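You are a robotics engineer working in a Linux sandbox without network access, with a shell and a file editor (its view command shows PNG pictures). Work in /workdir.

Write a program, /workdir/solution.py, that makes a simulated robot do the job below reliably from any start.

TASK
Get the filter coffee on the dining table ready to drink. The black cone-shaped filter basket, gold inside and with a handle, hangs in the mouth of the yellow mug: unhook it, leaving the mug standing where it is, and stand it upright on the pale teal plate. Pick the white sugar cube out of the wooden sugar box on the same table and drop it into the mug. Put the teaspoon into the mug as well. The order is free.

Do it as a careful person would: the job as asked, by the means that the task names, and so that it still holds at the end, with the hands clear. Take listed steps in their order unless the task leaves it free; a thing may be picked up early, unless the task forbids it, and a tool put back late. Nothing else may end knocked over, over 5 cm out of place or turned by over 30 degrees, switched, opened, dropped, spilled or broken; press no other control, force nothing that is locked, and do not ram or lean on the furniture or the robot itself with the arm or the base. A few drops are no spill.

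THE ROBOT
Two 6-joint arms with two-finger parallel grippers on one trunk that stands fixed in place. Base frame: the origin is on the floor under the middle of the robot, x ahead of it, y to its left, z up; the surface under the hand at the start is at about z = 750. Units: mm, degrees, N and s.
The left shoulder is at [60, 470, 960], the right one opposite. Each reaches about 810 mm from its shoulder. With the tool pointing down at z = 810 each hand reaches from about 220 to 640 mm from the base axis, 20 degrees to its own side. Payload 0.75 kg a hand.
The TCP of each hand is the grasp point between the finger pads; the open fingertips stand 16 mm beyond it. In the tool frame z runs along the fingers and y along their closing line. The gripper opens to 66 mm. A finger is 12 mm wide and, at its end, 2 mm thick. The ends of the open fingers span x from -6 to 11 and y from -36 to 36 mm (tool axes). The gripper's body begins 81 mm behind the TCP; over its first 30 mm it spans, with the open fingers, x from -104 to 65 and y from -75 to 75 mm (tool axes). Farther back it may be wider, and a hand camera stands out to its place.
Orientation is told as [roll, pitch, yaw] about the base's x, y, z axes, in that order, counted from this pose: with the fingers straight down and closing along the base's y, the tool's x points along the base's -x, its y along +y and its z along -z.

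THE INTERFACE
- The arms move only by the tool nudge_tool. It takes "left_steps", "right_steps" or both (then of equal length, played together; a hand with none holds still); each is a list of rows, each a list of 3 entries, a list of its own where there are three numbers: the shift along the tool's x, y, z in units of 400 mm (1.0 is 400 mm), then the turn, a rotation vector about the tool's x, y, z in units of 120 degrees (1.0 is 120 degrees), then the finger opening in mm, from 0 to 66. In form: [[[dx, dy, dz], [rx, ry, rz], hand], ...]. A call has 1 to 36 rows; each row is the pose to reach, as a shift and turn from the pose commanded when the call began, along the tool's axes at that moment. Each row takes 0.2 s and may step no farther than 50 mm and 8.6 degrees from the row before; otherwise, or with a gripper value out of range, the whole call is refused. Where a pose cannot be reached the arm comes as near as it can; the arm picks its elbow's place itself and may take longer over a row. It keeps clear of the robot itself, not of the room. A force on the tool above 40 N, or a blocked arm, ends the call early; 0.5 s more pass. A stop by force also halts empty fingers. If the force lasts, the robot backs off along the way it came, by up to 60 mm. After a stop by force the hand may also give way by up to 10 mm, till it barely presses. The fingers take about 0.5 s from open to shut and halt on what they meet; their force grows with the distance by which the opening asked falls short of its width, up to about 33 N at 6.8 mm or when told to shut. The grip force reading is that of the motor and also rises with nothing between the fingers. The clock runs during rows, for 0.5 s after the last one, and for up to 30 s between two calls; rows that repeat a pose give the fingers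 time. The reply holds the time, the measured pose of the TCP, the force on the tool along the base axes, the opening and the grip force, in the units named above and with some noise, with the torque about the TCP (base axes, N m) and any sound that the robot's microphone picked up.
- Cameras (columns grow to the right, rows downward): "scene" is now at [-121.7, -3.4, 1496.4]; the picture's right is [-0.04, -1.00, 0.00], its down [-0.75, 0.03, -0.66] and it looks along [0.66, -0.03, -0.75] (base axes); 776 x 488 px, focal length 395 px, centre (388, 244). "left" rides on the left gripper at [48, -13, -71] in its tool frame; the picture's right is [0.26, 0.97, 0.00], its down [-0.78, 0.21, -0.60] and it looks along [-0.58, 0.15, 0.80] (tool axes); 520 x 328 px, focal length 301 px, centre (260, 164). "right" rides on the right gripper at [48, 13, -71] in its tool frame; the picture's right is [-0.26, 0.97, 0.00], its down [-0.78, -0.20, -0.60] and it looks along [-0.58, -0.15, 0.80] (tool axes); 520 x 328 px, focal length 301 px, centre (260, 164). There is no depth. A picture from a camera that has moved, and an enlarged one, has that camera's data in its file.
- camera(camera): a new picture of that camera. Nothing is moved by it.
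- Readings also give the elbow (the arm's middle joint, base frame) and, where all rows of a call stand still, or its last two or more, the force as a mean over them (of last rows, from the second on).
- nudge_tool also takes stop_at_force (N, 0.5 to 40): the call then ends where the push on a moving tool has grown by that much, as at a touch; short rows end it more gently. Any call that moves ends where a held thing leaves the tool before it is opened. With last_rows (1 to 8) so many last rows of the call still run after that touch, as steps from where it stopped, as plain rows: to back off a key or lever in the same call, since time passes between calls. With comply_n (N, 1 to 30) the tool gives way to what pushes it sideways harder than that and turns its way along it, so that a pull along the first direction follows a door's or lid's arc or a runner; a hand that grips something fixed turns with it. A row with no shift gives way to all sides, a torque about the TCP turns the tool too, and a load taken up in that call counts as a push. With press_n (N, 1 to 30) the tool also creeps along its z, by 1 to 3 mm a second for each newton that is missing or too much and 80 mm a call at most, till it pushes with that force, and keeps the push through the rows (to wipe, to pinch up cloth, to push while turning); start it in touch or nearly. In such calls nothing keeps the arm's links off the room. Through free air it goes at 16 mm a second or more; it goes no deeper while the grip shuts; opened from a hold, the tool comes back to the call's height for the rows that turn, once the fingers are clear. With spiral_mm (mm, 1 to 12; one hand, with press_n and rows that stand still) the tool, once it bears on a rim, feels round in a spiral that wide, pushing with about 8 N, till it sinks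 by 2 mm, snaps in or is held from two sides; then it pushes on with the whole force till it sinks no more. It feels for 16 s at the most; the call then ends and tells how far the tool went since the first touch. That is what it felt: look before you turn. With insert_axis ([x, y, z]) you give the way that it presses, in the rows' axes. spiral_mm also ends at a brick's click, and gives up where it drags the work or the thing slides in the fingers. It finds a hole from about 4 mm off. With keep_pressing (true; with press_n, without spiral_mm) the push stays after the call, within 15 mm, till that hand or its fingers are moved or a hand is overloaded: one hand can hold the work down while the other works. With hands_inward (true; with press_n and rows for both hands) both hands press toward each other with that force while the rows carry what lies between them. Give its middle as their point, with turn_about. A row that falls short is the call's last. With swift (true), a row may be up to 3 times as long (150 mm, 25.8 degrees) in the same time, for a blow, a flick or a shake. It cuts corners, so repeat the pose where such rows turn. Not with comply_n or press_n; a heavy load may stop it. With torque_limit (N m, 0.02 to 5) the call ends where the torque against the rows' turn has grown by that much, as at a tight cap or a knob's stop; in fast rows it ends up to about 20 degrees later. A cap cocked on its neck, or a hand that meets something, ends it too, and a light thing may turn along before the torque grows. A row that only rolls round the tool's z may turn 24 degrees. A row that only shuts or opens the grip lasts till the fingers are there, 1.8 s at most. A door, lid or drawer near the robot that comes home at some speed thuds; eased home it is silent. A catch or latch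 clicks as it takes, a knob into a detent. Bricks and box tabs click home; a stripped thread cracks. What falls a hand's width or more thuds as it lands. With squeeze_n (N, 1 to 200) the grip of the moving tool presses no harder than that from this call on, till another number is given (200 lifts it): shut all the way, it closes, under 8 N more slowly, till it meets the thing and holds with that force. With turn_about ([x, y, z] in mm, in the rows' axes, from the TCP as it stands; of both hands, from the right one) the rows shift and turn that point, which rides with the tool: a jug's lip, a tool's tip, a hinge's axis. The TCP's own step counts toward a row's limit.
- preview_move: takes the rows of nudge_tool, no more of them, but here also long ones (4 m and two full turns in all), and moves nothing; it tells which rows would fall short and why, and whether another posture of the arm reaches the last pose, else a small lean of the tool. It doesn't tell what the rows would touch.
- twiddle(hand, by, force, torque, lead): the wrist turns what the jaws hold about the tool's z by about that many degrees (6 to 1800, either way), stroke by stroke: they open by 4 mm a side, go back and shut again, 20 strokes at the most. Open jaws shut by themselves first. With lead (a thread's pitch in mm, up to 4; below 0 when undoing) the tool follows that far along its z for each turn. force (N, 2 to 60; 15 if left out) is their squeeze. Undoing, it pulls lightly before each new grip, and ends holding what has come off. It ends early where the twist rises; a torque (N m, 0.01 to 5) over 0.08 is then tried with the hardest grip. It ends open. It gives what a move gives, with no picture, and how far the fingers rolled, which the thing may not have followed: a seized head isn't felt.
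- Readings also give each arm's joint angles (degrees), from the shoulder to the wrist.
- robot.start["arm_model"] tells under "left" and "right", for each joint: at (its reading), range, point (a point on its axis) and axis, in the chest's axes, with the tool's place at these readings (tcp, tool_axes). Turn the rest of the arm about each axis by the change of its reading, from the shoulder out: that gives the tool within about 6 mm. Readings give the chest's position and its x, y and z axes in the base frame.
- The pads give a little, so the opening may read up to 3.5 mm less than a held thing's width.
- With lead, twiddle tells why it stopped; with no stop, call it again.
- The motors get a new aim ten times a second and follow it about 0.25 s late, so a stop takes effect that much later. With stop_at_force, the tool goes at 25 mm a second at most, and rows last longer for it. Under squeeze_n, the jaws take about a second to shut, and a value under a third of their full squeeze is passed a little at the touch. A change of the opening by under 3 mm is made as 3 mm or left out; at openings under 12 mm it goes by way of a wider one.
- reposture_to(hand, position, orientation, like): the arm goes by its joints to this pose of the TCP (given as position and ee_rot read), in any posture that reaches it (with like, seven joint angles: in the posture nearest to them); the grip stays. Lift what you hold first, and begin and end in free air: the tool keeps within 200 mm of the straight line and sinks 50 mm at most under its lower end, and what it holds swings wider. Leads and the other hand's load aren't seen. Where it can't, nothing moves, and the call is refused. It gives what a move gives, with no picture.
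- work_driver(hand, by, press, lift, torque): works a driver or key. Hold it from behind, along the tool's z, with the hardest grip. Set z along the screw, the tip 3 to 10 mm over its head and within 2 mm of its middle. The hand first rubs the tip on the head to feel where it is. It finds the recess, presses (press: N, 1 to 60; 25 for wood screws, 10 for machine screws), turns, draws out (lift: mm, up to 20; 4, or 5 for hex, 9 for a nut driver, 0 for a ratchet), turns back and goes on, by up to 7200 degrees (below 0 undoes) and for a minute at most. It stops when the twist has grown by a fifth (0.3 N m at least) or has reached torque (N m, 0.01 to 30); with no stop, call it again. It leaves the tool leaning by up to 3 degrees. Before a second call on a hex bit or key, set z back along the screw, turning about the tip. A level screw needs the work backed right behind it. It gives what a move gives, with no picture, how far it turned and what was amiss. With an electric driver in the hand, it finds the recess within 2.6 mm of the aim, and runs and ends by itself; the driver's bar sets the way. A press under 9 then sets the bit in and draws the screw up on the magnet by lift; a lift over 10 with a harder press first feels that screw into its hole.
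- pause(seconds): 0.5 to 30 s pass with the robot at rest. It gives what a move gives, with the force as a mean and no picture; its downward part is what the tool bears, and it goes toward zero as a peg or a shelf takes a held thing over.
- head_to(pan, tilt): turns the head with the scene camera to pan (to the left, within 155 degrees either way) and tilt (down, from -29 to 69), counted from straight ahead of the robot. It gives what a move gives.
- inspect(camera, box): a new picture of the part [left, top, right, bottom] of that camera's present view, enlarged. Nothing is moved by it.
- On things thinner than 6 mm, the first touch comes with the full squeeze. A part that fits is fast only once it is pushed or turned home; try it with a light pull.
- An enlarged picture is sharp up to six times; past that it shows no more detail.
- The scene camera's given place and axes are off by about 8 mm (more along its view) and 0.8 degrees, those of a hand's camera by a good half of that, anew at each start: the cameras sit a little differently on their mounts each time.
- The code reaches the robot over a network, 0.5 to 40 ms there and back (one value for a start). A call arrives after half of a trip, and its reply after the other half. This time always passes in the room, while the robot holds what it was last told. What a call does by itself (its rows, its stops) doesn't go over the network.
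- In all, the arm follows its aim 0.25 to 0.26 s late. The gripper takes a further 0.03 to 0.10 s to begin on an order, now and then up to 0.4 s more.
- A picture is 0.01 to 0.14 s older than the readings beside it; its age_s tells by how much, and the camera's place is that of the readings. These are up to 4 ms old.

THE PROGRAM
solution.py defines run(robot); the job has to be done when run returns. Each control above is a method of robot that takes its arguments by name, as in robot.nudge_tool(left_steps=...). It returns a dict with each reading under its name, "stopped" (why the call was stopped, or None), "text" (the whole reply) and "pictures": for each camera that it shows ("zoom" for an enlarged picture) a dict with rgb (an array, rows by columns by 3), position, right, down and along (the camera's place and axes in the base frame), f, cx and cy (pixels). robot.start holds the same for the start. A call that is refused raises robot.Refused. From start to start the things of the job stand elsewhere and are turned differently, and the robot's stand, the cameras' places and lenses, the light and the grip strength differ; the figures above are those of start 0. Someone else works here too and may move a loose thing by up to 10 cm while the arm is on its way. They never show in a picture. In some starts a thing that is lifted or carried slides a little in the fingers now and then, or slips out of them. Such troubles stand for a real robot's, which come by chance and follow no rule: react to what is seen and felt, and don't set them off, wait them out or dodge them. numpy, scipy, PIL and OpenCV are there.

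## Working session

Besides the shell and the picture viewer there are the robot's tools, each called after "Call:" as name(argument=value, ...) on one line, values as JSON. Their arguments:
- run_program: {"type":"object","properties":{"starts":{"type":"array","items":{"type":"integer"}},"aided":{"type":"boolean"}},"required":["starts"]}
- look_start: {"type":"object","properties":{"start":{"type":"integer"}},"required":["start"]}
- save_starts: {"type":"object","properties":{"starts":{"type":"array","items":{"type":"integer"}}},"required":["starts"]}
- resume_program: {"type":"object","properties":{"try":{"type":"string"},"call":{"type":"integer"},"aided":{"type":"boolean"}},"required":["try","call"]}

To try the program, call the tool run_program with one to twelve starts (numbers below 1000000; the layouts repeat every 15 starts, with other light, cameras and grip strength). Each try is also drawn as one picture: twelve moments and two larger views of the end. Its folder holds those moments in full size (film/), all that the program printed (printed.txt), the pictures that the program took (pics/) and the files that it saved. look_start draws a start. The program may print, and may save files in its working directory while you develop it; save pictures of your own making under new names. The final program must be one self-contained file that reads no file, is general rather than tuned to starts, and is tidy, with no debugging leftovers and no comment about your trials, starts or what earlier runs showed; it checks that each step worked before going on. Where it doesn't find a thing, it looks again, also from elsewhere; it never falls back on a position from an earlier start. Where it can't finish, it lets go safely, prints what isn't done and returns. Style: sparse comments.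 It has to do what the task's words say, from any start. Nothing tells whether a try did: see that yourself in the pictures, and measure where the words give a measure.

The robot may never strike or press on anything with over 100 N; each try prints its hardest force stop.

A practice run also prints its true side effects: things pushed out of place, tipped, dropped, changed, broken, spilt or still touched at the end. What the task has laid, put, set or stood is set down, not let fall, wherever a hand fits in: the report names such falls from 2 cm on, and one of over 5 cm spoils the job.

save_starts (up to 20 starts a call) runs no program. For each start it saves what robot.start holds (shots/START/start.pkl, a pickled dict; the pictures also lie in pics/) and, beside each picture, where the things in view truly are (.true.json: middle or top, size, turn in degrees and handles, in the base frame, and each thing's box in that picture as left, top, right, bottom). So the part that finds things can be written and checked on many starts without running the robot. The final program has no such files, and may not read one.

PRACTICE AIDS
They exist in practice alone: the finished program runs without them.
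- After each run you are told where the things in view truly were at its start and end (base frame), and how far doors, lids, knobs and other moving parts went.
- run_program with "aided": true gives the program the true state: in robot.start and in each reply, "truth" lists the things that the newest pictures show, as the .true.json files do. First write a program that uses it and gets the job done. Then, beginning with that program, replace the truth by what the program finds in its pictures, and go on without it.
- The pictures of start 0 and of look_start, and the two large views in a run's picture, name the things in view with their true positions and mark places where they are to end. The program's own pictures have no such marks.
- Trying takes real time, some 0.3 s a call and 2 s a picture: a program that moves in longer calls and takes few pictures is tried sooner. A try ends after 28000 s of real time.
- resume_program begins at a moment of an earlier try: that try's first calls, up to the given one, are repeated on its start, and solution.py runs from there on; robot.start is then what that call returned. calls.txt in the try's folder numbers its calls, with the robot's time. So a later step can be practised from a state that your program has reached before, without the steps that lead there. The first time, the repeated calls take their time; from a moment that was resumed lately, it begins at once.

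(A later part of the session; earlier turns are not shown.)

```bash
cd /workdir; cat w/p5_job.py
```

```text
class Hands:
    """Moves the arms among the things without touching them."""

    def __init__(self, world):
        self.world, self.arms = world, world.arms
        self.loads = {arm: np.zeros((0, 3)) for arm in self.arms}

    def room(self, arm, tips, R, gap=None, ignore=()):
        """Least distance from the table and the things: of the hand with that gap, or of the hand as it is."""
        shape = hand_shape(arm, arm.gap if gap is None else gap)
        if gap is None and arm.holding:
            shape = np.r_[shape, self.loads[arm]]
        points = tips[..., None, :] + shape @ R.swapaxes(-1, -2)
        over_table = points[..., 2] - TABLE + np.maximum(0, 30 - norm(shape * [1, 0, 1]))
        return np.minimum(over_table, self.world.clearance(points, ignore)).min(-1)

    def risk(self, arm, tips, R, gap, ignore=()):
        """Near 0 for poses with room to spare, over 1 for those out of reach or in collision."""
        return np.exp(-arm.slack(arm.solve(tips, R)) / 5) + np.exp(-self.room(arm, tips, R, gap, ignore) / 5)

    def travel(self, arm, tip, R):
        """Swings the joints to a pose, on an arc high enough to clear the things."""
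        goal = arm.solve(tip, R)
        share = np.linspace(0, 1, 200)[:, None]
        for hump in range(0, 36, 5):
            path = arm.angles + share * (goal - arm.angles) + [0, hump, 0, 0, 0, 0] * np.sin(np.pi * share)
            tips, axes = arm.pose(path)
            room = self.room(arm, tips[::4], axes[::4])
            if room.min() > min(40, room[0] - 2, room[-1] - 2):
                break
        pace = np.maximum(norm(np.diff(tips, axis=0)) / (28 if arm.holding else 38),
                          norm(turn_vector(axes[1:] @ axes[:-1].swapaxes(1, 2))) / 7).cumsum()
        phase = np.linspace(0, 2 * np.pi, int(1.2 * pace[-1]) + 3)[1:]
        marks = pace[-1] * (phase - 0.35 * np.sin(phase)) / (2 * np.pi)
        return arm.follow(path[np.searchsorted(pace[:-1], marks) + 1])

    def withdraw(self, arm):
        """Lifts the hand until it is clear of everything."""
        for _ in range(5):
            tip, R = arm.pose()
            if self.room(arm, tip, R) > 35 and tip[2] > TABLE + 90:
                break
            ways = np.array([UP, unit(UP - R[:, 2]), -R[:, 2]]) * 45
            within_reach = arm.slack(arm.solve(tip + ways, np.array([R] * 3))) > -3
            arm.shift(ways[within_reach.argmax() if within_reach.any() else 2])

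    def park(self, arm):
        tip = np.array([330, 400 * arm.sign, 1080.0])
        for _ in range(2):
            self.withdraw(arm)
            if norm(arm.pose()[0] - tip) > 40:
                self.travel(arm, tip, leaning(0, 0))
        arm.realign()

    def outlook(self, arm, spot, toward):
        """Cost and pose from which a hand's camera sees a spot, as nearly as it can from that direction."""
        seat = self.world.cameras[arm].seat
        ray = unit([14, 0, 12] - seat)

        def pose(values):
            yaw, tilt, roll, distance = values.T
            R = leaning(bearing(spot - arm.shoulder) + yaw, tilt) @ turn(UP, roll)
            return spot - R @ seat - distance[..., None] * (R @ ray), R

        def cost(values):
            tips, R = pose(values)
            return (np.exp(-arm.slack(arm.solve(tips, R)) / 8) + np.exp(3 - self.room(arm, tips, R, 66) / 15)
                    + acos(R @ ray @ -unit(toward)) / 40 + norm((values[:, 2:] - [0, 290]) / [500, 200])**2)

        values, least = best_of(cost, (-70, -25, -180, 220), (70, 75, 180, 350), 1000)
        return least, *pose(values)

    def overlook(self, arm, spot, toward):
        cost, tip, R = self.outlook(arm, spot, toward)
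        print("overlook", arm.side, cost, tip, arm.solve(tip, R))  # DEV
        arm.opening = 66.0
        return cost < 1.5 and self.travel(arm, tip, R)

    def orient(self, arm):
        """Lets an arm find its errors by looking at things that the scene camera has found."""
        for thing in self.world.things[:4]:
            if thing.known:
                toward = UP + 0.6 * unit((arm.shoulder - thing.origin) * [1, 1, 0])
                if self.overlook(arm, thing.origin + UP * 20, toward) and self.world.survey(arm):
                    break
        self.park(arm)

    def peer(self, thing, spot, toward=UP):
        """Looks for a thing near a spot with the nearer hand's camera."""
        world, arm = self.world, min(self.arms, key=lambda arm: norm(arm.shoulder - spot))
        found = False
        if self.overlook(arm, spot, toward):
            world.survey(arm)
            found = world.see(world.hand_zoom(arm, spot[None], World.TILE), thing, [spot], World.TILE)
        self.park(arm)
        return found

    def seek(self, thing):
        """Looks for a thing with the scene camera and then from the hands, first round where it was."""
        world = self.world
        if thing is world.cube:
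            if world.find(world.box):
                floor = world.box.origin + UP * Box.FLOOR
                slants = UP + 0.3 * heading([45, -45, 135])
                if world.check(thing, floor) or any(self.peer(thing, floor, toward) for toward in slants):
                    return True
            world.find(world.spoon)  # so that its bowl is not taken for the cube
        last = np.r_[thing.origin[:2], TABLE]
        if world.find(thing):
            return True
        tiles = sorted(World.TILES, key=lambda spot: norm(spot - last))
        spots = np.array([last, *thing.hints, *(last + ring(100, 0)[::8]), *tiles])
        near_table = world.on_top(spots[:, None] + ring(60, 0)).any(1)
        return any(self.peer(thing, spot) for spot in spots[near_table])

    def close_in(self, arm, thing, tip, R, gap, standoffs, within=1.2):
        """Comes in along the fingers, steering by the hand's camera; gives the pose to grasp at, or None."""
        origin, axes = thing.frame()
        planned, offset, grasp = (tip, R), (tip - origin) @ axes, axes.T @ R
        arm.opening = float(gap)
        if not self.travel(arm, tip + R @ [0.2, 0, -1] * standoffs[0], R):
            return None
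        for standoff in standoffs[1:]:
            if not self.world.confirm(arm, thing):
                return None
            origin, axes = thing.frame()
            tip, R = origin + axes @ offset, axes @ grasp
            if norm(tip - planned[0]) > 12 or norm(turn_vector(R @ planned[1].T)) > 12:
                return None
            if not arm.steer(tip - standoff * R[:, 2], R, within + standoff / 12):
                return None
        return tip, R

    def take(self, arm, thing, bulk, widths, lift):
        """Shuts the fingers and lifts, if what they meet is as wide as the thing; tells whether it is held."""
        if not widths[0] < arm.grip(0) < widths[1]:
            arm.grip(widths[1] + 12)
            return False
        tip, R = arm.pose()
        self.loads[arm] = (thing.placed(bulk[::3]) - tip) @ R
        thing.known = False
        return arm.shift(lift, step=9) and arm.holding

    def put_back(self, arm, tip, R):
        self.withdraw(arm)
        self.travel(arm, tip - 80 * R[:, 2], R)
        arm.steer(tip + UP * 8, R, within=3, step=10)
        arm.touch_down(tip[2] - 18)

    def let_go(self, arm, gap, away=None):
        if arm.opening == 0:
            arm.grip(gap)
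        if arm.pose()[0][2] < TABLE + 230:
            arm.shift(-65 * arm.pose()[1][:, 2] if away is None else away)
        self.park(arm)

    def abandon(self):
        """Sets down whatever is held where it is."""
        for arm in self.arms:
            with contextlib.suppress(arm.robot.Refused):
                if arm.holding:
                    arm.touch_down(TABLE, step=6)
                self.let_go(arm, 40)


class Job:
    BASKET_GAP, SPOON_GAP = 44, 30
    TRIES = 8

    def __init__(self, robot):
        self.world = World(robot)
        self.hands, self.arms = Hands(self.world), self.world.arms
        self.tried = []
        self.undone = ["basket onto the plate", "sugar cube into the mug", "teaspoon into the mug"]

    def repeats(self, tips, R):
        """Cost of poses for being like those that have been tried in vain."""
        return 0.3 * sum(np.exp(-(norm(tips - tip) / 20)**2 - (norm(turn_vector(R @ axes.T)) / 12)**2)
                         for tip, axes in self.tried)

    @staticmethod
    def rim_pinches():
        """Ways to pinch the basket's wall, in its own frame: fingertips, tool axes and the fingers' slant."""
        tilt, side, azimuth = combinations(range(15, 56, 5), (-1, 1), range(0, 360, 10))
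        outward, along = heading(azimuth), heading(azimuth + 90 * side)
        down = -UP * cos(Basket.SLOPE) - outward * sin(Basket.SLOPE)
        z = down * cos(tilt)[:, None] + along * sin(tilt)[:, None]
        x = down * sin(tilt)[:, None] - along * cos(tilt)[:, None]
        tips = outward * Basket.RIM + UP * Basket.HEIGHT + down * 10 + z * (11 / cos(tilt))[:, None]
        return tips, np.stack([x, np.cross(z, x), z], -1), tilt * side

    def pinch_risks(self, arm, origin, axes):
        tips, R, _ = self.rim_pinches()
        tips, R = origin + tips @ axes.T, axes @ R
        return tips, R, np.max([self.hands.risk(arm, tips + shift, R, self.BASKET_GAP, [self.world.basket])
                                for shift in (0, UP * 40, -85 * R[..., 2])], 0)

    def carry_basket(self, arm, slant):
        """Carries the pinched basket to just above the plate; gives the pose to set it down at, or None."""
        hands, (tip, R) = self.hands, arm.pose()
        tips, axes, risks = self.pinch_risks(arm, self.world.plate.origin + UP * Plate.WELL, np.eye(3))
        costs = risks + norm(arm.solve(tips, axes) - arm.angles) / 400 + 10 * (self.rim_pinches()[2] != slant)
        goals = [(tips[i], axes[i]) for i in np.argsort(costs)[:12] if costs[i] < 1.5]
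        for (goal, upright), level in itertools.product(goals, (0.3, 0.45, 0.6, 1)):
            hover = goal + UP * 28
            way, turns = line((tip, R), (np.r_[hover[:2], tip[2]], upright), 20)
            way[:, 2] = np.interp(np.linspace(0, 1, len(way)), (level, level + 0.35), (tip[2], hover[2]))
            if arm.slack(arm.solve(way, turns)).min() > 0 and hands.room(arm, way, turns).min() > 12:
                return arm.glide(*zip(way, turns), (hover, upright), step=28) and (goal, upright)
        for goal, upright in goals[:1]:  # no low, straight way, as when it lies on its side
            hands.withdraw(arm)
            return hands.travel(arm, goal + UP * 70, upright) and arm.shift(-40 * UP) and (goal, upright)
        return None

    def stand_basket(self, arm, slant):
        plate = self.world.plate
        for _ in range(self.TRIES):
            aimed_at = plate.origin
            goal = arm.holding and self.carry_basket(arm, slant)
            if not goal:
                return False
            if not self.world.check(plate) or norm(plate.origin - aimed_at) < 12:
                arm.steer(goal[0] + UP * 10, goal[1], within=4, step=8)
                return arm.touch_down(goal[0][2] - 20)
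        return False

    def move_basket(self):
        basket, (on_rim, _, slants), plans = self.world.basket, self.rim_pinches(), []
        if not basket.handle.any():
            self.hands.peer(basket, basket.placed(UP * 40), basket.frame()[1][:, 2])
        at_handle = unit(on_rim * [1, 1, 0]) @ basket.handle > cos(35)
        for arm in self.arms:
            tips, axes, risks = self.pinch_risks(arm, *basket.frame())
            at_plate = self.pinch_risks(arm, self.world.plate.origin + UP * Plate.WELL, np.eye(3))[2]
            risks = np.maximum(risks + at_handle, [at_plate[slants == slant].min() for slant in slants])
            i = np.argmin(risks + abs(slants) / 150 + self.repeats(tips, axes))
            plans.append((risks[i], arm, tips[i], axes[i], slants[i]))
        risk, arm, tip, R, slant = min(plans, key=lambda plan: plan[0])
        print("basket plan", basket.handle, arm.side, risk, slant, tip, arm.solve(tip, R))  # DEV
        if risk > 1:
            return False
        home = self.hands.close_in(arm, basket, tip, R, self.BASKET_GAP, (85, 45, 0, 0), within=2.5)
        if not home:
            self.tried.append((tip, R))
        stood = (home and self.hands.take(arm, basket, Basket.BULK, (1.2, 9), UP * 35)
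                 and self.stand_basket(arm, slant))
        if arm.holding and not stood:
            self.hands.put_back(arm, *home)
        self.hands.let_go(arm, self.BASKET_GAP)
        basket.handle = Basket.handle
        return stood

    def place_basket(self):
        basket, plate, stood = self.world.basket, self.world.plate, False
        for attempt in range(self.TRIES + 1):
            if not (self.hands.seek(basket) and self.hands.seek(plate)):
                return False
            off_middle = norm(basket.origin - plate.origin - UP * Plate.WELL)
            if stood and off_middle < 22 and basket.frame()[1][2, 2] > cos(6):
                return True
            if attempt < self.TRIES and self.hands.seek(self.world.mug):
                stood = self.move_basket()
        return False

    def into_mug(self, arm, plan, has_slid=lambda arm: False):
        """Brings the load into the mouth of the mug, planning anew if the mug has moved or the load has slid."""
        world, hands, mug = self.world, self.hands, self.world.mug
        for _ in range(self.TRIES):
            hands.withdraw(arm)
            aimed_at = mug.origin
            risk, tip, R, above = plan()
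            print("mug plan", arm.side, risk, tip, arm.solve(tip, R))  # DEV
            if risk > 1 or not (arm.holding and hands.travel(arm, above, R) and arm.holding):
                return False
            if not world.check(mug):
                hands.park(arm)
                if not world.find(mug) or norm(mug.origin - aimed_at) < 10 and not hands.travel(arm, above, R):
                    return False
            shift = mug.origin - aimed_at
            if norm(shift) < 10 and not has_slid(arm):
                return (arm.steer(above + shift, R, within=5) and arm.holding
                        and arm.steer(tip + shift, R, within=4, step=10) and arm.holding)
        return False

    def drop_plan(self, arm):
        mug, risk = self.world.mug, self.hands.risk
        yaw, tilt = combinations(bearing(mug.origin - arm.shoulder) + np.arange(-40, 41, 10), range(10, 61, 5))
        R, tip = leaning(yaw, tilt), mug.origin + UP * (Mug.HEIGHT + 3)
        tips = np.tile(tip, (len(R), 1))
        risks = np.maximum(risk(arm, tips, R, 30, [mug]), risk(arm, tips + UP * 45, R, 30))
        i = np.argmin(risks + tilt / 300)
        return risks[i], tip, R[i], tip + UP * 45

    def awkwardness(self, arm, tips, R):
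        """Cost of poses at the cube for being hard to reach, for hiding it from the camera and for having failed."""
        world, top = self.world, self.world.cube.origin + UP * Cube.HEIGHT
        slack = np.minimum(*(arm.slack(arm.solve(tips - back * R[..., 2], R)) for back in (0, 100)))
        eyes = tips + R @ (world.cameras[arm].seat - [0, 0, 40])
        hidden = world.clearance(top + np.linspace(0.1, 0.6, 9)[:, None, None] * (eyes - top)).min(0) < 3
        return np.exp(-slack / 5) + 0.2 * hidden + self.repeats(tips, R)

    def cube_pinch(self, arm):
        """Cost, pose and gap of the pinch on the cube that best keeps off the walls round it."""
        world, (origin, axes) = self.world, self.world.cube.frame()

        def pinch(values):
            yaw, tilt, lean, gap = values.T[:4]
            R = turn(heading(yaw), lean) @ leaning(yaw, tilt)
            return origin + (turn(UP, yaw) @ values[..., 4:, None])[..., 0], R, gap

        def cost(values):
            yaw, tilt, lean, _, along, across, height = values.T
            tips, R, gap = pinch(values)
            points, shut = (tips[:, None] + hand_shape(arm, width) @ R.swapaxes(1, 2) for width in (gap, 0))
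            over_floor = 3 * (points - origin)[..., 2] + 2
            room = np.min([world.clearance(points), world.box.distance(shut), world.cube.distance(points), over_floor],
                          (0, 2))
            unevenness = np.c_[wrap(yaw - bearing(axes[:, 0]), 90) / 45, lean / 45, (tilt - 15) / 120, along / 10,
                               across / 20, (height + Cube.HALF * sin(abs(lean)) - 4.5) / 9]
            return np.exp(-room / 3) + self.awkwardness(arm, tips, R) + norm(unevenness)**2

        values, least = min((best_of(cost, (yaw - 45, -35, -25, 21, -4, -5, 3), (yaw + 45, 55, 25, 34, 4, 5, 8), 800)
                             for yaw in bearing(axes[:, 0]) + np.arange(0, 360, 90)), key=lambda best: best[1])
        print("cube plan", arm.side, least, values)  # DEV
        return least, *pinch(values)

    def cube_rake(self, arm, pull):
        """Cost, pose and gap with one fingertip just over the cube and room to pull it that way."""
        world, origin = self.world, self.world.cube.origin

        def pose(values):
            yaw, tilt, lean, spread = values.T[:4]
            R = turn(heading(yaw), lean) @ leaning(yaw, tilt)
            lowest = np.stack([np.clip(-20 * R[..., 2, 0], -4.5, 4.5), spread / 2, 0 * spread], -1)
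            return origin + values[..., 4:] - (R @ lowest[..., None])[..., 0], R, abs(spread) + 1

        def cost(values):
            tips, R, gap = pose(values)
            points = tips[:, None] + hand_shape(arm, gap) @ R.swapaxes(1, 2) - UP * 4
            room = np.min([world.clearance(points + share * pull) for share in (0, 0.3, 0.6, 1)]
                          + [(points - origin)[..., 2] + 2], (0, 2))
            unevenness = values[:, [1, 2, 4, 5]] / [200, 90, 8, 8]
            return np.exp(-room / 3) + self.awkwardness(arm, tips, R) + norm(unevenness)**2

        span = np.array([90, 55, 25, 65, 5, 5, 0])
        middles = [np.array([yaw, 0, 0, 0, 0, 0, Cube.HEIGHT + 4]) for yaw in (0, 180)]
        values, least = min((best_of(cost, mid - span, mid + span) for mid in middles), key=lambda best: best[1])
        print("rake plan", arm.side, least, values, pull)  # DEV
        return least, *pose(values)

    def free_cube(self, arm, pinch_cost):
        """Draws the cube away from the walls of the box, if that is easier than the pinch; tells whether it tried."""
        world, cube, (origin, axes) = self.world, self.world.cube, self.world.box.frame()
        place = ((cube.origin - origin) @ axes)[:2]
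        pull = axes[:, :2] @ (place.clip(35 - Box.INNER, Box.INNER - 35) - place)
        if not world.boxed(cube, cube.origin) or norm(pull) < 8:
            return False
        cost, tip, R, gap = self.cube_rake(arm, pull)
        if cost > min(pinch_cost, 2):
            return False
        self.tried.append((tip, R))
        if self.hands.close_in(arm, cube, tip, R, gap, (95, 55, 22, 0)) and arm.touch_down(tip[2] - 18):
            arm.shift(pull - 3 * UP, step=4)
            arm.shift(8 * UP)
        self.hands.let_go(arm, gap)
        return True

    def move_cube(self):
        cube, plans = self.world.cube, []
        for arm in self.arms:
            cost, tip, R, gap = self.cube_pinch(arm)
            plans.append((max(cost, self.drop_plan(arm)[0]), arm, tip, R, gap))
        cost, arm, tip, R, gap = min(plans, key=lambda plan: plan[0])
        if cost > 0.8 and self.free_cube(arm, cost) or cost > 3.5:
            return False
        self.tried.append((tip, R))
        home = self.hands.close_in(arm, cube, tip, R, gap, (95, 55, 22, 0))
        dropped = (home and self.hands.take(arm, cube, Cube.BODY, (8, 18), -70 * R[:, 2])
                   and self.into_mug(arm, lambda: self.drop_plan(arm)))
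        if arm.holding and not dropped:
            self.hands.put_back(arm, *home)
        if not cube.known:
            self.world.belief[cube.name] = [*arm.pose()[0][:2], TABLE, 0, 0, 0]
        self.hands.let_go(arm, 30 if dropped else gap)
        return dropped

    def place_cube(self):
        """Coffee hides the cube: it counts as in if it was held down to the mouth and does not lie beside the mug."""
        world = self.world
        for _ in range(self.TRIES):
            if not (self.hands.seek(world.mug) and self.hands.seek(world.cube)):
                return False
            if self.move_cube() and not world.check(world.cube, world.mug.origin):
                return True
        return False

    def dip_plan(self, arm, in_hand):
        """Best pose to let go of the spoon in the mug, given the spoon's axes in those of the tool."""
        mug, to_bowl = self.world.mug.origin, in_hand[:, 0]
        yaw, tilt, roll = combinations(bearing(mug - arm.shoulder) + np.arange(-60, 61, 10), range(20, 81, 4),
                                       range(-180, 180, 15))
        R = leaning(yaw, tilt) @ turn(UP, roll)
        R = R[(R @ to_bowl)[:, 2] < -sin(66)]
        way = R @ to_bowl
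        steep = -way[:, 2:]
        tips = mug + UP * 55 - way * (Spoon.HOLD - 27 / steep)
        above = tips - way * (Mug.HEIGHT - 3) / steep
        stations = tips - UP * 15, above, tips + UP * 35
        risks = np.max([self.hands.risk(arm, station, R, self.SPOON_GAP) for station in stations], 0)
        side_on = abs(R[..., 1] @ heading(bearing(mug - self.world.scene["position"])))  # so that a slide shows
        i = np.argmin(risks + abs(acos(steep[:, 0]) - 14) / 100 - side_on / 2)
        return risks[i], tips[i], R[i], above[i]

    def spoon_pinches(self, arm, origin, yaw, hold, flip, slant):
        """Poses just over the spoon's handle, with the fingers slanting toward its bowl, and their risks."""
        R = leaning(yaw + flip, slant * cos(flip))
        tips = origin + heading(yaw) * np.expand_dims(Spoon.LENGTH / 2 - hold, -1) + UP * 9
        return tips, R, np.max([self.hands.risk(arm, tips + shift, R, self.SPOON_GAP)
                                for shift in (-7 * UP, UP * 55, -80 * R[..., 2])], 0)

    def spoon_plan(self, arm):
        """Cost and pose of the best pinch on the spoon; if it is unfit for dipping, a pose to lay it anew at."""
        origin, axes = self.world.spoon.frame()
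        hold, flip, slant = grips = combinations((Spoon.HOLD, 85, 62), (0, 180), range(-42, 43, 6))
        tips, R, risks = self.spoon_pinches(arm, origin, bearing(axes[:, 0]), *grips)
        unfit = (hold < Spoon.HOLD) | (slant < 0)
        i = np.argmin(risks + unfit + abs(slant - 28) / 150 - flip / 1800 + self.repeats(tips, R))
        print("spoon plan", arm.side, risks[i], grips[:, i], arm.solve(tips[i], R[i]))  # DEV
        if unfit[i]:
            risk, handier = self.handier_place(arm, grips[:, i])
            return 0.9 + max(risks[i], risk), tips[i], R[i], handier
        risk = max(risks[i], self.dip_plan(arm, R[i].T @ axes)[0])
        return risk + abs(slant[i] - 28) / 150, tips[i], R[i], None

    def handier_place(self, arm, grip):
        """Risk and pose of laying the held spoon on free table top so that it can be pinched for dipping."""
        world, (way, yaw) = self.world, combinations(range(0, 360, 20), range(0, 360, 20))
        spots = world.mug.origin + 170 * heading(way)
        tips, R, risks = self.spoon_pinches(arm, spots, yaw, *grip)
        risks += np.minimum(*(self.spoon_pinches(arm, spots, yaw, Spoon.HOLD, flip, 28)[2] for flip in (0, 180)))
        around = spots[:, None] + ring(Spoon.LENGTH / 2 + 15, 0)
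        risks += (world.clearance(around).min(1) < 0) + 2 * (1 - world.on_top(around).min(1))
        i = risks.argmin()
        return risks[i], (tips[i], R[i])

    def move_spoon(self):
        spoon, hands = self.world.spoon, self.hands
        arm, cost, tip, R, handier = min(((arm, *self.spoon_plan(arm)) for arm in self.arms), key=lambda plan: plan[1])
        if cost > 2:
            return False
        dipped = False
        home = hands.close_in(arm, spoon, tip, R, self.SPOON_GAP, (80, 40, 10, 0))
        if not home:
            self.tried.append((tip, R))
        elif arm.touch_down(TABLE - 10):
            spoon.in_hand = arm.pose()[1].T @ spoon.frame()[1]
            if hands.take(arm, spoon, Spoon.BODY, (3, 16), UP * 70) and not handier:
                dipped = self.into_mug(arm, lambda: self.dip_plan(arm, spoon.in_hand), self.world.spoon_has_turned)
            if dipped:
                arm.touch_down(arm.pose()[0][2] - 15, step=3.5)
            elif arm.holding:
                hands.put_back(arm, *(handier or home))
        hands.let_go(arm, 36, UP * 50)
        return dipped

    def place_spoon(self):
        world = self.world
        for _ in range(self.TRIES):
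            if not (self.hands.seek(world.spoon) and self.hands.seek(world.mug)):
                return False
            before = world.mouth()
            dipped = self.move_spoon()
            if dipped:
                world.robot.pause(seconds=15)  # for spoon and cube to come to rest
            if not world.spoon.known and self.hands.seek(world.mug) and world.mouth_has_changed(before):
                return True
        return False

    def do(self):
        for arm in self.arms:
            self.hands.park(arm)
        self.world.face_table()
        for thing in self.world.things[:4]:
            self.world.find(thing)
        for arm in self.arms:
            self.hands.orient(arm)
        for step, name in zip((self.place_basket, self.place_cube, self.place_spoon), list(self.undone)):
            if step():
                self.undone.remove(name)
            elif step == self.place_basket and self.world.basket.origin[2] > TABLE + 50:
                break


def run(robot):
    job = Job(robot)
    try:
        job.do()
    except robot.Refused as refusal:
        print("Stopped by a refused call:", refusal)
        job.hands.abandon()
    print("Not done: " + ", ".join(job.undone) if job.undone else "Done.")
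```

```bash
cd /workdir; cat w/dev.py; cat w/ed.py; cat w/near.py
```

```text
import pickle, time, traceback
np.set_printoptions(precision=1, suppress=True, linewidth=200)
class Log:
    def __init__(s,robot,verbose=True): s._r=robot; s.start=robot.start; s.Refused=robot.Refused; s.log=[('start',{},robot.start,None)]; s.v=verbose; s.truth=None; s.now={}; s._tag=None; s.see(robot.start)
    def tag(s,t): s._tag=t
    def see(s,r):
        if r.get('truth'):
            old=s.truth or {}; s.truth=dict(old)
            for t in r['truth']:
                o=s.now.get(t['name']); s.truth[t['name']]=t
                if o and (np.abs(np.array(o['centre'])-t['centre']).max()>1.5 or abs(o['tilt']-t['tilt'])>1 or abs(o['yaw']-t['yaw'])>2): print('      *',t['name'],t['centre'],'yaw',t['yaw'],'tilt',t['tilt'],t['foot_top_z']); s.now[t['name']]=t
                elif not o: s.now[t['name']]=t
    def __getattr__(s,n):
        f=getattr(s._r,n)
        def g(**kw):
            r=f(**kw); s.log.append((n,kw,r,s._tag))
            if s.v and n=='nudge_tool':
                for side in('left','right'):
                    if side+'_steps' in kw:
                        R=Rotation.from_euler("xyz", r[side + "_ee_rot"], degrees=True).as_matrix() @ DOWNWARD
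                        print('  #%d t%.1f'%(len(s.log)-1,r['time']),side[0],len(kw[side+'_steps']),r[side+'_position']+R@TIP,r[side+'_ee_rot'],'F',r[side+'_ft_force'],'gap',r[side+'_finger_gap'],sys._getframe(2).f_code.co_name,sys._getframe(3).f_code.co_name,sys._getframe(4).f_code.co_name)
            elif n in('camera','inspect'): print('  #%d'%(len(s.log)-1),n,kw['camera'],s._tag)
            s._tag=None
            if 'time' in r:
                t=[x for x in r['text'].split('\n') if not x.startswith(('left_','right_','chest','head','time','stops so far','stopped in')) and 'joints allow' not in x]
                if t or r['stopped']: print('  #%d !!'%(len(s.log)-1),r['stopped'],t)
            s.see(r); return r
        return g
    def save(s):
        out=[]
        for n,kw,r,tag in s.log:
            r=dict(r)
            if r.get('pictures'): r['pictures']={k:{**p,'rgb':cv2.imencode('.png',p['rgb'])[1]} for k,p in r['pictures'].items()}
            out.append((n,kw,r,tag))
        pickle.dump(out,open('log.pkl','wb'))
import sys, builtins
_trace=[]
def print(*a):
    t=' '.join(str(x) for x in a); _trace.append(t)
    if t.startswith(('Done','Not done','cpu','!')) or '!!' in t: builtins.print(t[:230])
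_see=World.see
def see(w,v,t,spots=(),reach=60):
    ok=_see(w,v,t,spots,reach); L=w.last; n=len(w.robot.log)-1
    s='%d %s %s %s sc %.2f seen %.2f bo %.2f sur %.0f'%(n,v.name,t.name,'ok' if ok else 'NO',L['score'],L['seen'],L['borne'],L['surprise'])
    print('     SEE',s,w.belief[t.name] if ok else L['place'],w.belief[v.name])
    im=(np.exp(v.logs)-25).round().clip(0,255).astype(np.uint8); place=w.belief[t.name] if ok else L['place']; o,R=t.frame(place)
    for u in v.project(o+t.outline(v.camera()[0],place,2)[0]@R.T):
        if abs(u).max()<3000: cv2.circle(im,tuple(np.round(u*16).astype(int).tolist()),20,(255,0,0),-1,cv2.LINE_AA,4)
    _rows.append(dict(i=n,cam=v.name,thing=t.name,ok=ok,tag='wide' if len(spots) else 'near',**L,err='',s=s,im=cv2.imencode('.jpg',im)[1]))
    return ok
World.see=see; _rows=[]
_run=run
def run(robot):
    robot=Log(robot)
    try: _run(robot)
    except Exception: print('!'+traceback.format_exc()); raise
    finally: robot.save(); pickle.dump(_rows,open('rows.pkl','wb')); print('cpu',round(time.process_time())); open('trace.txt','w').write('\n'.join(_trace))
def sub(p,*pairs):
    s=open(p).read()
    for a,b in zip(pairs[::2],pairs[1::2]):
        assert s.count(a)==1,(p,a,s.count(a)); s=s.replace(a,b)
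    open(p,'w').write(s)
def between(p,a,b,new):
    s=open(p).read(); i=s.index(a); j=s.index(b,i) if b else len(s); open(p,'w').write(s[:i]+new+s[j:])
import re,glob,sys,numpy as np
for f in sorted(glob.glob('runs/'+sys.argv[1]+'/trace.txt')):
    T=open(f).read(); L=T.split('\n')
    F=[(float(m[2].split(',')[2]),m[1]) for m in re.finditer(r'#(\d+) t\S+ [lr] \d+ \[.*?\] \[.*?\] F \[(.*?)\]',T)]
    gaps=re.findall(r'gap (\S+) grip take move_(\w)',T)
    sur=[(m[1],m[2],m[3]) for m in re.finditer(r'SEE (\d+) \w+ (\w+) ok .*? sur (\d+)',T) if int(m[3])>25]
    no=[m[1]+m[2][:2] for m in re.finditer(r'SEE (\d+) \w+ (\w+) NO',T)]
    print(f[5:-10],'Fz',max(F),'plans',T.count('basket plan'),T.count('cube plan left'),T.count('spoon plan left'),'gaps',' '.join(b+a for a,b in gaps),'mouth',re.findall(r'mouth \[np.int64\(\d+\), np.int64\((\d+)',T),'sur',[(a,b) for a,b,c in sur],'no',' '.join(no))
```

```bash
cd /workdir; cat w/p3_things.py w/p4_see.py
```

```text
# Weights of log red, green and blue that give a step of about 1 into a thing across a clear edge.
ANY, LIGHT, DARK, YELLOW, TEAL, WOOD = range(6)
CONTRASTS = np.array([[3, 3, 3], [3, 3, 3], [-1, -1, -1], [2, 2, -4], [-16, 8, 8], [7, 0, -7]], np.float32)


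def ring(radius, height):
    return heading(np.arange(0, 360, 7.5)) * radius + UP * height


def rectangle(half, height):
    return np.array([[1, 1, 0], [-1, 1, 0], [-1, -1, 0], [1, -1, 0]]) * np.r_[half, 0] + UP * height


def silhouette(points, eye):
    toward = unit(eye - points.mean(0))
    right = unit(np.cross([0.01, 0.02, 1], toward))
    seen = (points - eye) @ np.c_[right, np.cross(toward, right), -toward]
    flat = seen[:, :2] / np.maximum(seen[:, 2:], 1)
    return points[cv2.convexHull(flat.astype(np.float32), returnPoints=False)[:, 0]]


def trace(corners, count, contrast):
    """Evenly spaced rows of point, direction and contrast, anticlockwise round a closed line."""
    steps = corners - np.roll(corners, 1, 0)
    ends = norm(steps).cumsum()
    marks = (np.arange(count) + 0.5) * ends[-1] / count
    i = np.searchsorted(ends, marks)
    return np.c_[corners[i] - unit(steps[i]) * (ends[i] - marks)[:, None], unit(steps[i]), np.full(count, contrast)]


def solid_distance(beside, above):
    return np.where((beside > 0) & (above > 0), np.hypot(beside, above), np.maximum(beside, above))


def cylinder_distance(points, radius, top):
    return solid_distance(norm(points[..., :2]) - radius, points[..., 2] - top)


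class Thing:
    """A thing of known shape. Its place in the belief is the middle of its foot, two leans and a heading."""

    SPREAD = 40, 40, 0.5, 0.3, 0.3, 20
    STEP, SYMMETRY, YAW_STEP = 3, 1, 1  # of the search
    ROUGH = 0.8  # error of the outline
    SHOWN, PROOF = 0.2, 0.5  # share of the outline that must be in view, and of that on edges
    STRICTER = 0.08, 0  # by how much both are higher when it is sought afresh

    def __init__(self, belief):
        self.name, self.belief, self.known = type(self).__name__.lower(), belief, False
        self.hints = []  # spots that looked somewhat like it when it was not found
        belief.add(self.name, self.SPREAD)

    def frame(self, place=None):
        place = self.belief[self.name] if place is None else place
        return place[:3], turn(np.r_[place[3:5], 0]) @ turn(UP, place[5])

    @property
    def origin(self):
        return self.belief[self.name][:3]

    def rests(self, spot):
        """Places and leans in which it may lie at a spot."""
        return [[*spot, 0, 0]]

    def examine(self, view):
        """Learns from a picture what the outline does not tell."""

    def placed(self, points):
        origin, R = self.frame()
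        return origin + points @ R.T

    def distance(self, points):
        origin, R = self.frame()
        return self.own_distance((points - origin) @ R)

    def outline(self, eye, place=None, every=1):
        """Points on the edges that show from there and their directions, in its own frame, and their contrasts."""
        origin, R = self.frame(place)
        rows = np.concatenate(self.edges((eye - origin) @ R))[every // 2::every]
        return rows[:, :3], rows[:, 3:6], rows[:, 6].astype(int)


class Basket(Thing):
    HEIGHT, RIM, FOOT, SLOPE = 80.5, 58.2, 42.2, 12
    BODY = np.r_[ring(59.5, HEIGHT), ring(FOOT, 0)]
    BULK = np.r_[BODY, ring(92, 30)]  # with the handle pointing any way
    SPREAD, STRICTER = (40, 40, 3, 4, 4, 0), (0.4, 0.12)
    handle = np.zeros(3)  # the way it points, in the basket's own frame; zero while unknown

    def examine(self, view):
        """The handle is where a black rivet shows in the gold wall."""
        outward, (origin, R) = heading(np.arange(0, 360, 2)), self.frame()
        wall = outward * 54.3 + UP * 70
        pixels = view.project(self.placed(np.array([wall - 2 * UP, wall, wall + 2 * UP])))
        shown = sample(view.open, pixels).min(0)
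        gold = sample(view.logs @ CONTRASTS[YELLOW], pixels).mean(0) * shown
        inward = UP * sin(self.SLOPE) - outward * cos(self.SLOPE)
        facing = (unit((view.camera()[0] - origin) @ R - wall) * inward).sum(1) > 0.25
        dip = (np.minimum(np.roll(gold, 4), np.roll(gold, -4)) - gold) * shown * facing
        if dip.max() > 0.6:
            self.handle = outward[dip.argmax()]

    def rests(self, spot):
        upright = [[*spot[:2], TABLE + height, 0, 0] for height in (Mug.HEIGHT, Plate.WELL)]
        return upright + [[*spot[:2], TABLE + self.FOOT * sin(lean), lean * cos(way), lean * sin(way)]
                          for lean in (26, 52, 90 - self.SLOPE) for way in range(0, 360, 780 // lean)]

    def edges(self, eye):
        mouth = [trace(ring(56.8, self.HEIGHT), 108, YELLOW)] * int(eye[2] > self.HEIGHT)
        return trace(silhouette(self.BODY, eye), 84, DARK), *mouth

    def own_distance(self, points):
        return cylinder_distance(points, 92, self.HEIGHT)


class Mug(Thing):
    HEIGHT, RADIUS = 92, 37.5
    BODY = np.r_[ring(RADIUS, HEIGHT - 1), ring(RADIUS, 3)]
    PROOF = 0.42

    def edges(self, eye):
        return trace(silhouette(self.BODY, eye), 108, YELLOW), trace(ring(36, self.HEIGHT), 48, ANY)

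    def own_distance(self, points):
        """The handle may point any way: its circle is to be shunned, but is no bar."""
        handle = cylinder_distance(points, 74, 78)
        return np.minimum(cylinder_distance(points, self.RADIUS, self.HEIGHT), np.maximum(handle, 3 + handle / 12))


class Plate(Thing):
    HEIGHT, WELL, RADIUS = 14.6, 6, 95
    BODY = ring(RADIUS, HEIGHT)

    def edges(self, eye):
        return [trace(self.BODY, 144, TEAL)]

    def own_distance(self, points):
        return cylinder_distance(points, self.RADIUS, self.HEIGHT)


class Box(Thing):
    HEIGHT, FLOOR = 54, 6
    OUTER, INNER = np.array([84.5, 54.1]), np.array([80, 48.6])
    BODY, MOUTH = np.r_[rectangle(OUTER, HEIGHT), rectangle(OUTER, 0)], rectangle(INNER, HEIGHT)
    STEP, SYMMETRY, YAW_STEP = 4, 180, 5

    def edges(self, eye):
        mouth = trace(self.MOUTH, 72, ANY)
        overhanging = np.cross(mouth[:, 3:6], eye - mouth[:, :3])[:, 2] < 0
        return trace(silhouette(self.BODY, eye), 108, WOOD), mouth[overhanging]

    def own_distance(self, points):
        return solid_distance(abs((abs(points[..., :2]) - self.INNER).max(-1) - 8) - 8, points[..., 2] - self.HEIGHT)


class Cube(Thing):
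    """In place of leans it has two shares by which its sides are shorter, as when it lies on a narrow face."""

    HEIGHT, HALF = 12, 8
    SPREAD = 40, 40, 0.5, 0.1, 0.1, 20
    BODY = np.r_[rectangle([HALF, HALF], HEIGHT), rectangle([HALF, HALF], 0)]
    STEP, SYMMETRY, YAW_STEP = 1.5, 90, 10
    ROUGH, SHOWN, PROOF, STRICTER = 0.4, 0.55, 0.6, (0.08, 0.05)

    def placed(self, points):
        less = self.belief[self.name][3:5]
        return super().placed(points * np.r_[1 - less, 1 + less.sum() * 2 * self.HALF / self.HEIGHT])

    def edges(self, eye):
        return trace(silhouette(self.BODY, eye), 48, ANY), trace(rectangle([7.6, 7.6], self.HEIGHT - 0.4), 48, LIGHT)

    def own_distance(self, points):
        return solid_distance((abs(points[..., :2]) - self.HALF).max(-1), points[..., 2] - self.HEIGHT)


class Spoon(Thing):
    HEIGHT, LENGTH = 7, 131
    HOLD = 104  # from the end of the bowl to the fingers
    BOWL = ring([20.2, 13, 0], 6.6) + [45.2, 0, 0]
    HANDLE = np.array([[25, -2.8], [25, 2.8], [-56, 5.7], [-65.5, 4.5], [-65.5, -4.5], [-56, -5.7]])
    HANDLE = np.c_[HANDLE, np.full(6, 2.3)]
    BODY = np.r_[BOWL, HANDLE]
    STEP, SYMMETRY, YAW_STEP = 2, 360, 4
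    ROUGH, PROOF = 0.5, 0.7
    in_hand = None  # its axes in those of the tool that holds it

    def edges(self, eye):
        return trace(self.BOWL, 54, ANY), trace(self.HANDLE, 96, ANY)


def sample(image, pixels):
    return cv2.remap(image, pixels.astype(np.float32), None, cv2.INTER_LINEAR)


def slopes_of(image, blur):
    """Change across and down, scaled to the height of a sharp step."""
    smooth = cv2.GaussianBlur(image, (0, 0), blur)
    return [cv2.Sobel(smooth, -1, *way, scale=np.hypot(blur, 0.9) / 3.2) for way in ((1, 0), (0, 1))]


class View:
    """A picture, with the camera's true pose as a function of the belief."""

    def __init__(self, picture, camera, name):
        self.camera, self.name = camera, name
        self.logs = np.log(picture["rgb"].astype(np.float32) + 25)
        self.size = np.array(self.logs.shape[1::-1])
        self.focal, self.centre = picture["f"], np.array([picture["cx"], picture["cy"]]) - 0.5
        self.open = np.ones(self.size[::-1], np.uint8)

    def project(self, points, camera=None):
        eye, axes = camera or self.camera()
        seen = (points - eye) @ axes
        return self.centre + self.focal * seen[..., :2] / np.maximum(seen[..., 2:], 1)

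    def scale(self, points):
        eye, axes = self.camera()
        return self.focal / np.maximum((points - eye) @ axes[:, 2], 30)

    def normals(self, points, directions):
        """Pixels of points on an outline, and the way into it."""
        pixels, farther = self.project(np.array([points, points + 0.1 * directions]))
        return pixels, unit(farther - pixels) @ [[0, -1], [1, 0]]

    def paint(self, mask, corners, value):
        eye, axes = self.camera()
        depth = (corners - eye) @ axes[:, 2] - 5
        front, back = np.nonzero(np.outer(depth > 0, depth <= 0))
        share = depth[front] / (depth[front] - depth[back])
        cuts = corners[front] + (corners[back] - corners[front]) * share[:, None]
        if depth.max() > 0:
            pixels = self.project(np.r_[corners[depth > 0], cuts])
            cv2.fillConvexPoly(mask, cv2.convexHull(pixels.round().astype(np.int32)), value)

    def box_round(self, points, margin):
        pixels, margins = self.project(points), margin * self.scale(points)[:, None]
        low = np.clip((pixels - margins).min(0), 0, self.size - 40)
        return np.r_[low, np.clip((pixels + margins).max(0), low + 40, self.size)].astype(int).tolist()

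    def evidence(self, contrast, free, shrink, width):
        """For 16 ways into a thing: maps of how much each pixel speaks for or against such an edge near it."""
        image = cv2.resize(self.logs @ CONTRASTS[contrast], None, fx=shrink, fy=shrink, interpolation=cv2.INTER_AREA)
        free = cv2.resize(free, image.shape[::-1], interpolation=cv2.INTER_AREA)
        across, down = slopes_of(image, 0.7)
        steep, way = np.hypot(across, down), np.arctan2(down, across)
        floor = 1.5 * np.median(steep)
        strength = np.clip((steep - floor) / (steep + 0.3), 0, 1) * (free > 0.99)
        maps = []
        for angle in np.arange(16, dtype=np.float32) * np.pi / 8:
            agreement = np.cos(way - angle)
            agreement = agreement * (agreement if contrast == ANY else agreement.clip(0))
            maps.append(cv2.dilate(strength * np.square(agreement**2), np.ones((width, width))))
        return [(maps[k] - np.maximum(maps[k - 4], maps[k - 12]) / 2 - 0.2) * free for k in range(16)]

    def search(self, thing, free, places, reach, unlikely):
        """Slides the outline over a grid round each of the places; gives the best scores and their places."""
        eye, axes = self.camera()
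        pitch = thing.STEP * np.median(self.scale(places[:, :3] + UP * thing.HEIGHT))
        shrink = min(1, 4 / pitch)
        lens = np.r_[shrink * np.c_[self.focal * np.eye(2), self.centre + 0.5 - 0.5 / shrink], [UP]] @ axes.T
        marks = np.arange(-reach, reach + 0.1, thing.STEP)
        grid, maps, costs, found = level_grid(marks, marks), {}, {}, []
        for place in places:
            origin, R = thing.frame(place)
            points, directions, contrasts = thing.outline(eye, place, every=3)
            points = origin + points @ R.T
            ways = (bearing(self.normals(points, directions @ R.T)[1]) / 22.5).round().astype(int) % 16
            scores = np.zeros(grid.shape[:2], np.float32)
            for point, way, contrast in zip(points + grid[0, 0] - eye, ways, contrasts):
                if contrast not in maps:
                    maps[contrast] = self.evidence(contrast, free, shrink, 5 if pitch > 3 else 3)
                warp = lens @ np.c_[AHEAD * thing.STEP, LEFT * thing.STEP, point]
                scores += cv2.warpPerspective(maps[contrast][way], warp, scores.shape, flags=cv2.WARP_INVERSE_MAP)
            if tuple(origin) not in costs:
                costs[tuple(origin)] = unlikely(thing, origin + grid)
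            scores = scores / len(points) - costs[tuple(origin)]
            found.append((scores.max(), place + np.r_[grid.reshape(-1, 3)[scores.argmax()], 0, 0, 0]))
        return sorted(found, key=lambda match: -match[0])[:3]

    def match(self, thing, free, slopes, reach):
        """Finds the edge beside each point of the outline; gives their misfits and the shares seen and borne out."""
        own, directions, contrasts = thing.outline(self.camera()[0])
        pixels, normals = self.normals(thing.placed(own), directions @ thing.frame()[1].T)
        scale = self.scale(thing.placed(own))
        rough = np.hypot(thing.ROUGH * scale, 0.7)
        reach = np.maximum(reach * scale, 3 * rough)
        shares = np.linspace(-1, 1, 61)
        probes = pixels[:, None] + (shares * reach[:, None])[..., None] * normals[:, None]
        across, down = ((sample(slope, probes) * CONTRASTS[contrasts][:, None]).sum(-1) for slope in slopes)
        inward = across * normals[:, :1] + down * normals[:, 1:]
        inward = np.where(contrasts[:, None] == ANY, abs(inward), inward)
        peaks = (inward >= np.roll(inward, 1, 1)) & (inward > np.roll(inward, -1, 1)) & (abs(shares) < 1)
        clear = sample(free, probes) > 0.99
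        strength = (inward - abs(down * normals[:, :1] - across * normals[:, 1:])).clip(0) * peaks * clear
        chosen = (np.sqrt(strength) * np.exp(-shares**2)).argmax(1)
        rows = np.arange(len(own))
        edges, strength, miss = probes[rows, chosen], strength[rows, chosen], shares[chosen] * reach
        trust = strength.clip(0, 0.5) * 2 / (1 + (3 * miss / reach)**2)
        weights = np.sqrt(trust * 16 / len(own)) / rough

        def misfits():
            return ((self.project(thing.placed(own)) - edges) * normals).sum(1) * weights

        borne_out = (strength > 0.25) & (abs(miss) < 1.5 * rough)
        return misfits, clear[:, 30].mean(), borne_out.sum() / max(1, clear[:, 30].sum())


def pose_of(picture):
    axes = Rotation.from_matrix(np.c_[picture["right"], picture["down"], picture["along"]]).as_matrix()
    return np.array(picture["position"], float), axes


class HandCamera:
    """Knows where a camera sits on its hand, from how the fingers look in its pictures."""

    def __init__(self, arm):
        self.arm, self.whole = arm, arm.robot.start["pictures"][arm.side]
        (eye, axes), (tip, R) = pose_of(self.whole), arm.read
        self.told, self.axes = (eye - tip) @ R, R.T @ axes
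        self.seat, self.seat_cost = self.told, 0

    def pose(self):
        tip, R = self.arm.pose()
        return tip + R @ self.seat, R @ self.axes

    def finger_corners(self, side):
        """Corners of a fingertip and the ways of the edges that run back from them, from the tips' middle."""
        corners = np.array([[5, 2.45, 0], [5, 0, 0], [-4.5, 0, 0], [-1.24, 2.04, -17.34]]) + LEFT * self.arm.gap / 2
        ways = np.array([[0.21, 0.42, -1], [0.193, 0.108, -1], [-0.37, 0.1, -1]])
        return corners * [1, side, 1], ways * [1, side, 1]

    def seat_by_fingers(self, picture):
        view, lines = self.view(picture), []
        for side in (-1, 1):
            (outer, near, far, hole), (outer_way, near_way, far_way) = self.finger_corners(side)
            lines += [np.linspace(near, far, 10), np.linspace(outer, outer + 24 * outer_way, 16),
                      np.linspace(far, far + 26 * far_way, 16), np.linspace(hole, hole + 14 * far_way, 10),
                      np.linspace(hole, hole + 8 * near_way, 8)]
        points = np.concatenate([line[1:-1] for line in lines])
        farther = np.concatenate([line[2:] for line in lines])
        camera = self.told, self.axes
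        normals = unit(view.project(farther, camera) - view.project(points, camera)) @ [[0, -1], [1, 0]]
        slopes = slopes_of(view.logs.mean(-1), 2.5)
        ways = np.array([self.axes[:, 0], self.axes[:, 1], -unit(self.told)])

        def cost(shifts):
            pixels = view.project(points - (shifts @ ways)[:, None], camera)
            inward = abs(sum(sample(slope, pixels) * normal for slope, normal in zip(slopes, normals.T)))
            return -(inward / (inward + 0.3)).mean(-1)

        shift, least = best_of(cost, (-15, -15, -28), (15, 15, 28), 12000)
        if least < self.seat_cost:
            self.seat, self.seat_cost = self.told + shift @ ways, least

    def view(self, picture):
        view, (tip, R) = View(picture, self.pose, self.arm.side), self.arm.pose()
        for corners, ways in map(self.finger_corners, (-1, 1)):
            view.paint(view.open, tip + np.r_[corners, corners[:3] + ways * [[62], [80], [80]]] @ R.T, 0)
        return view
```

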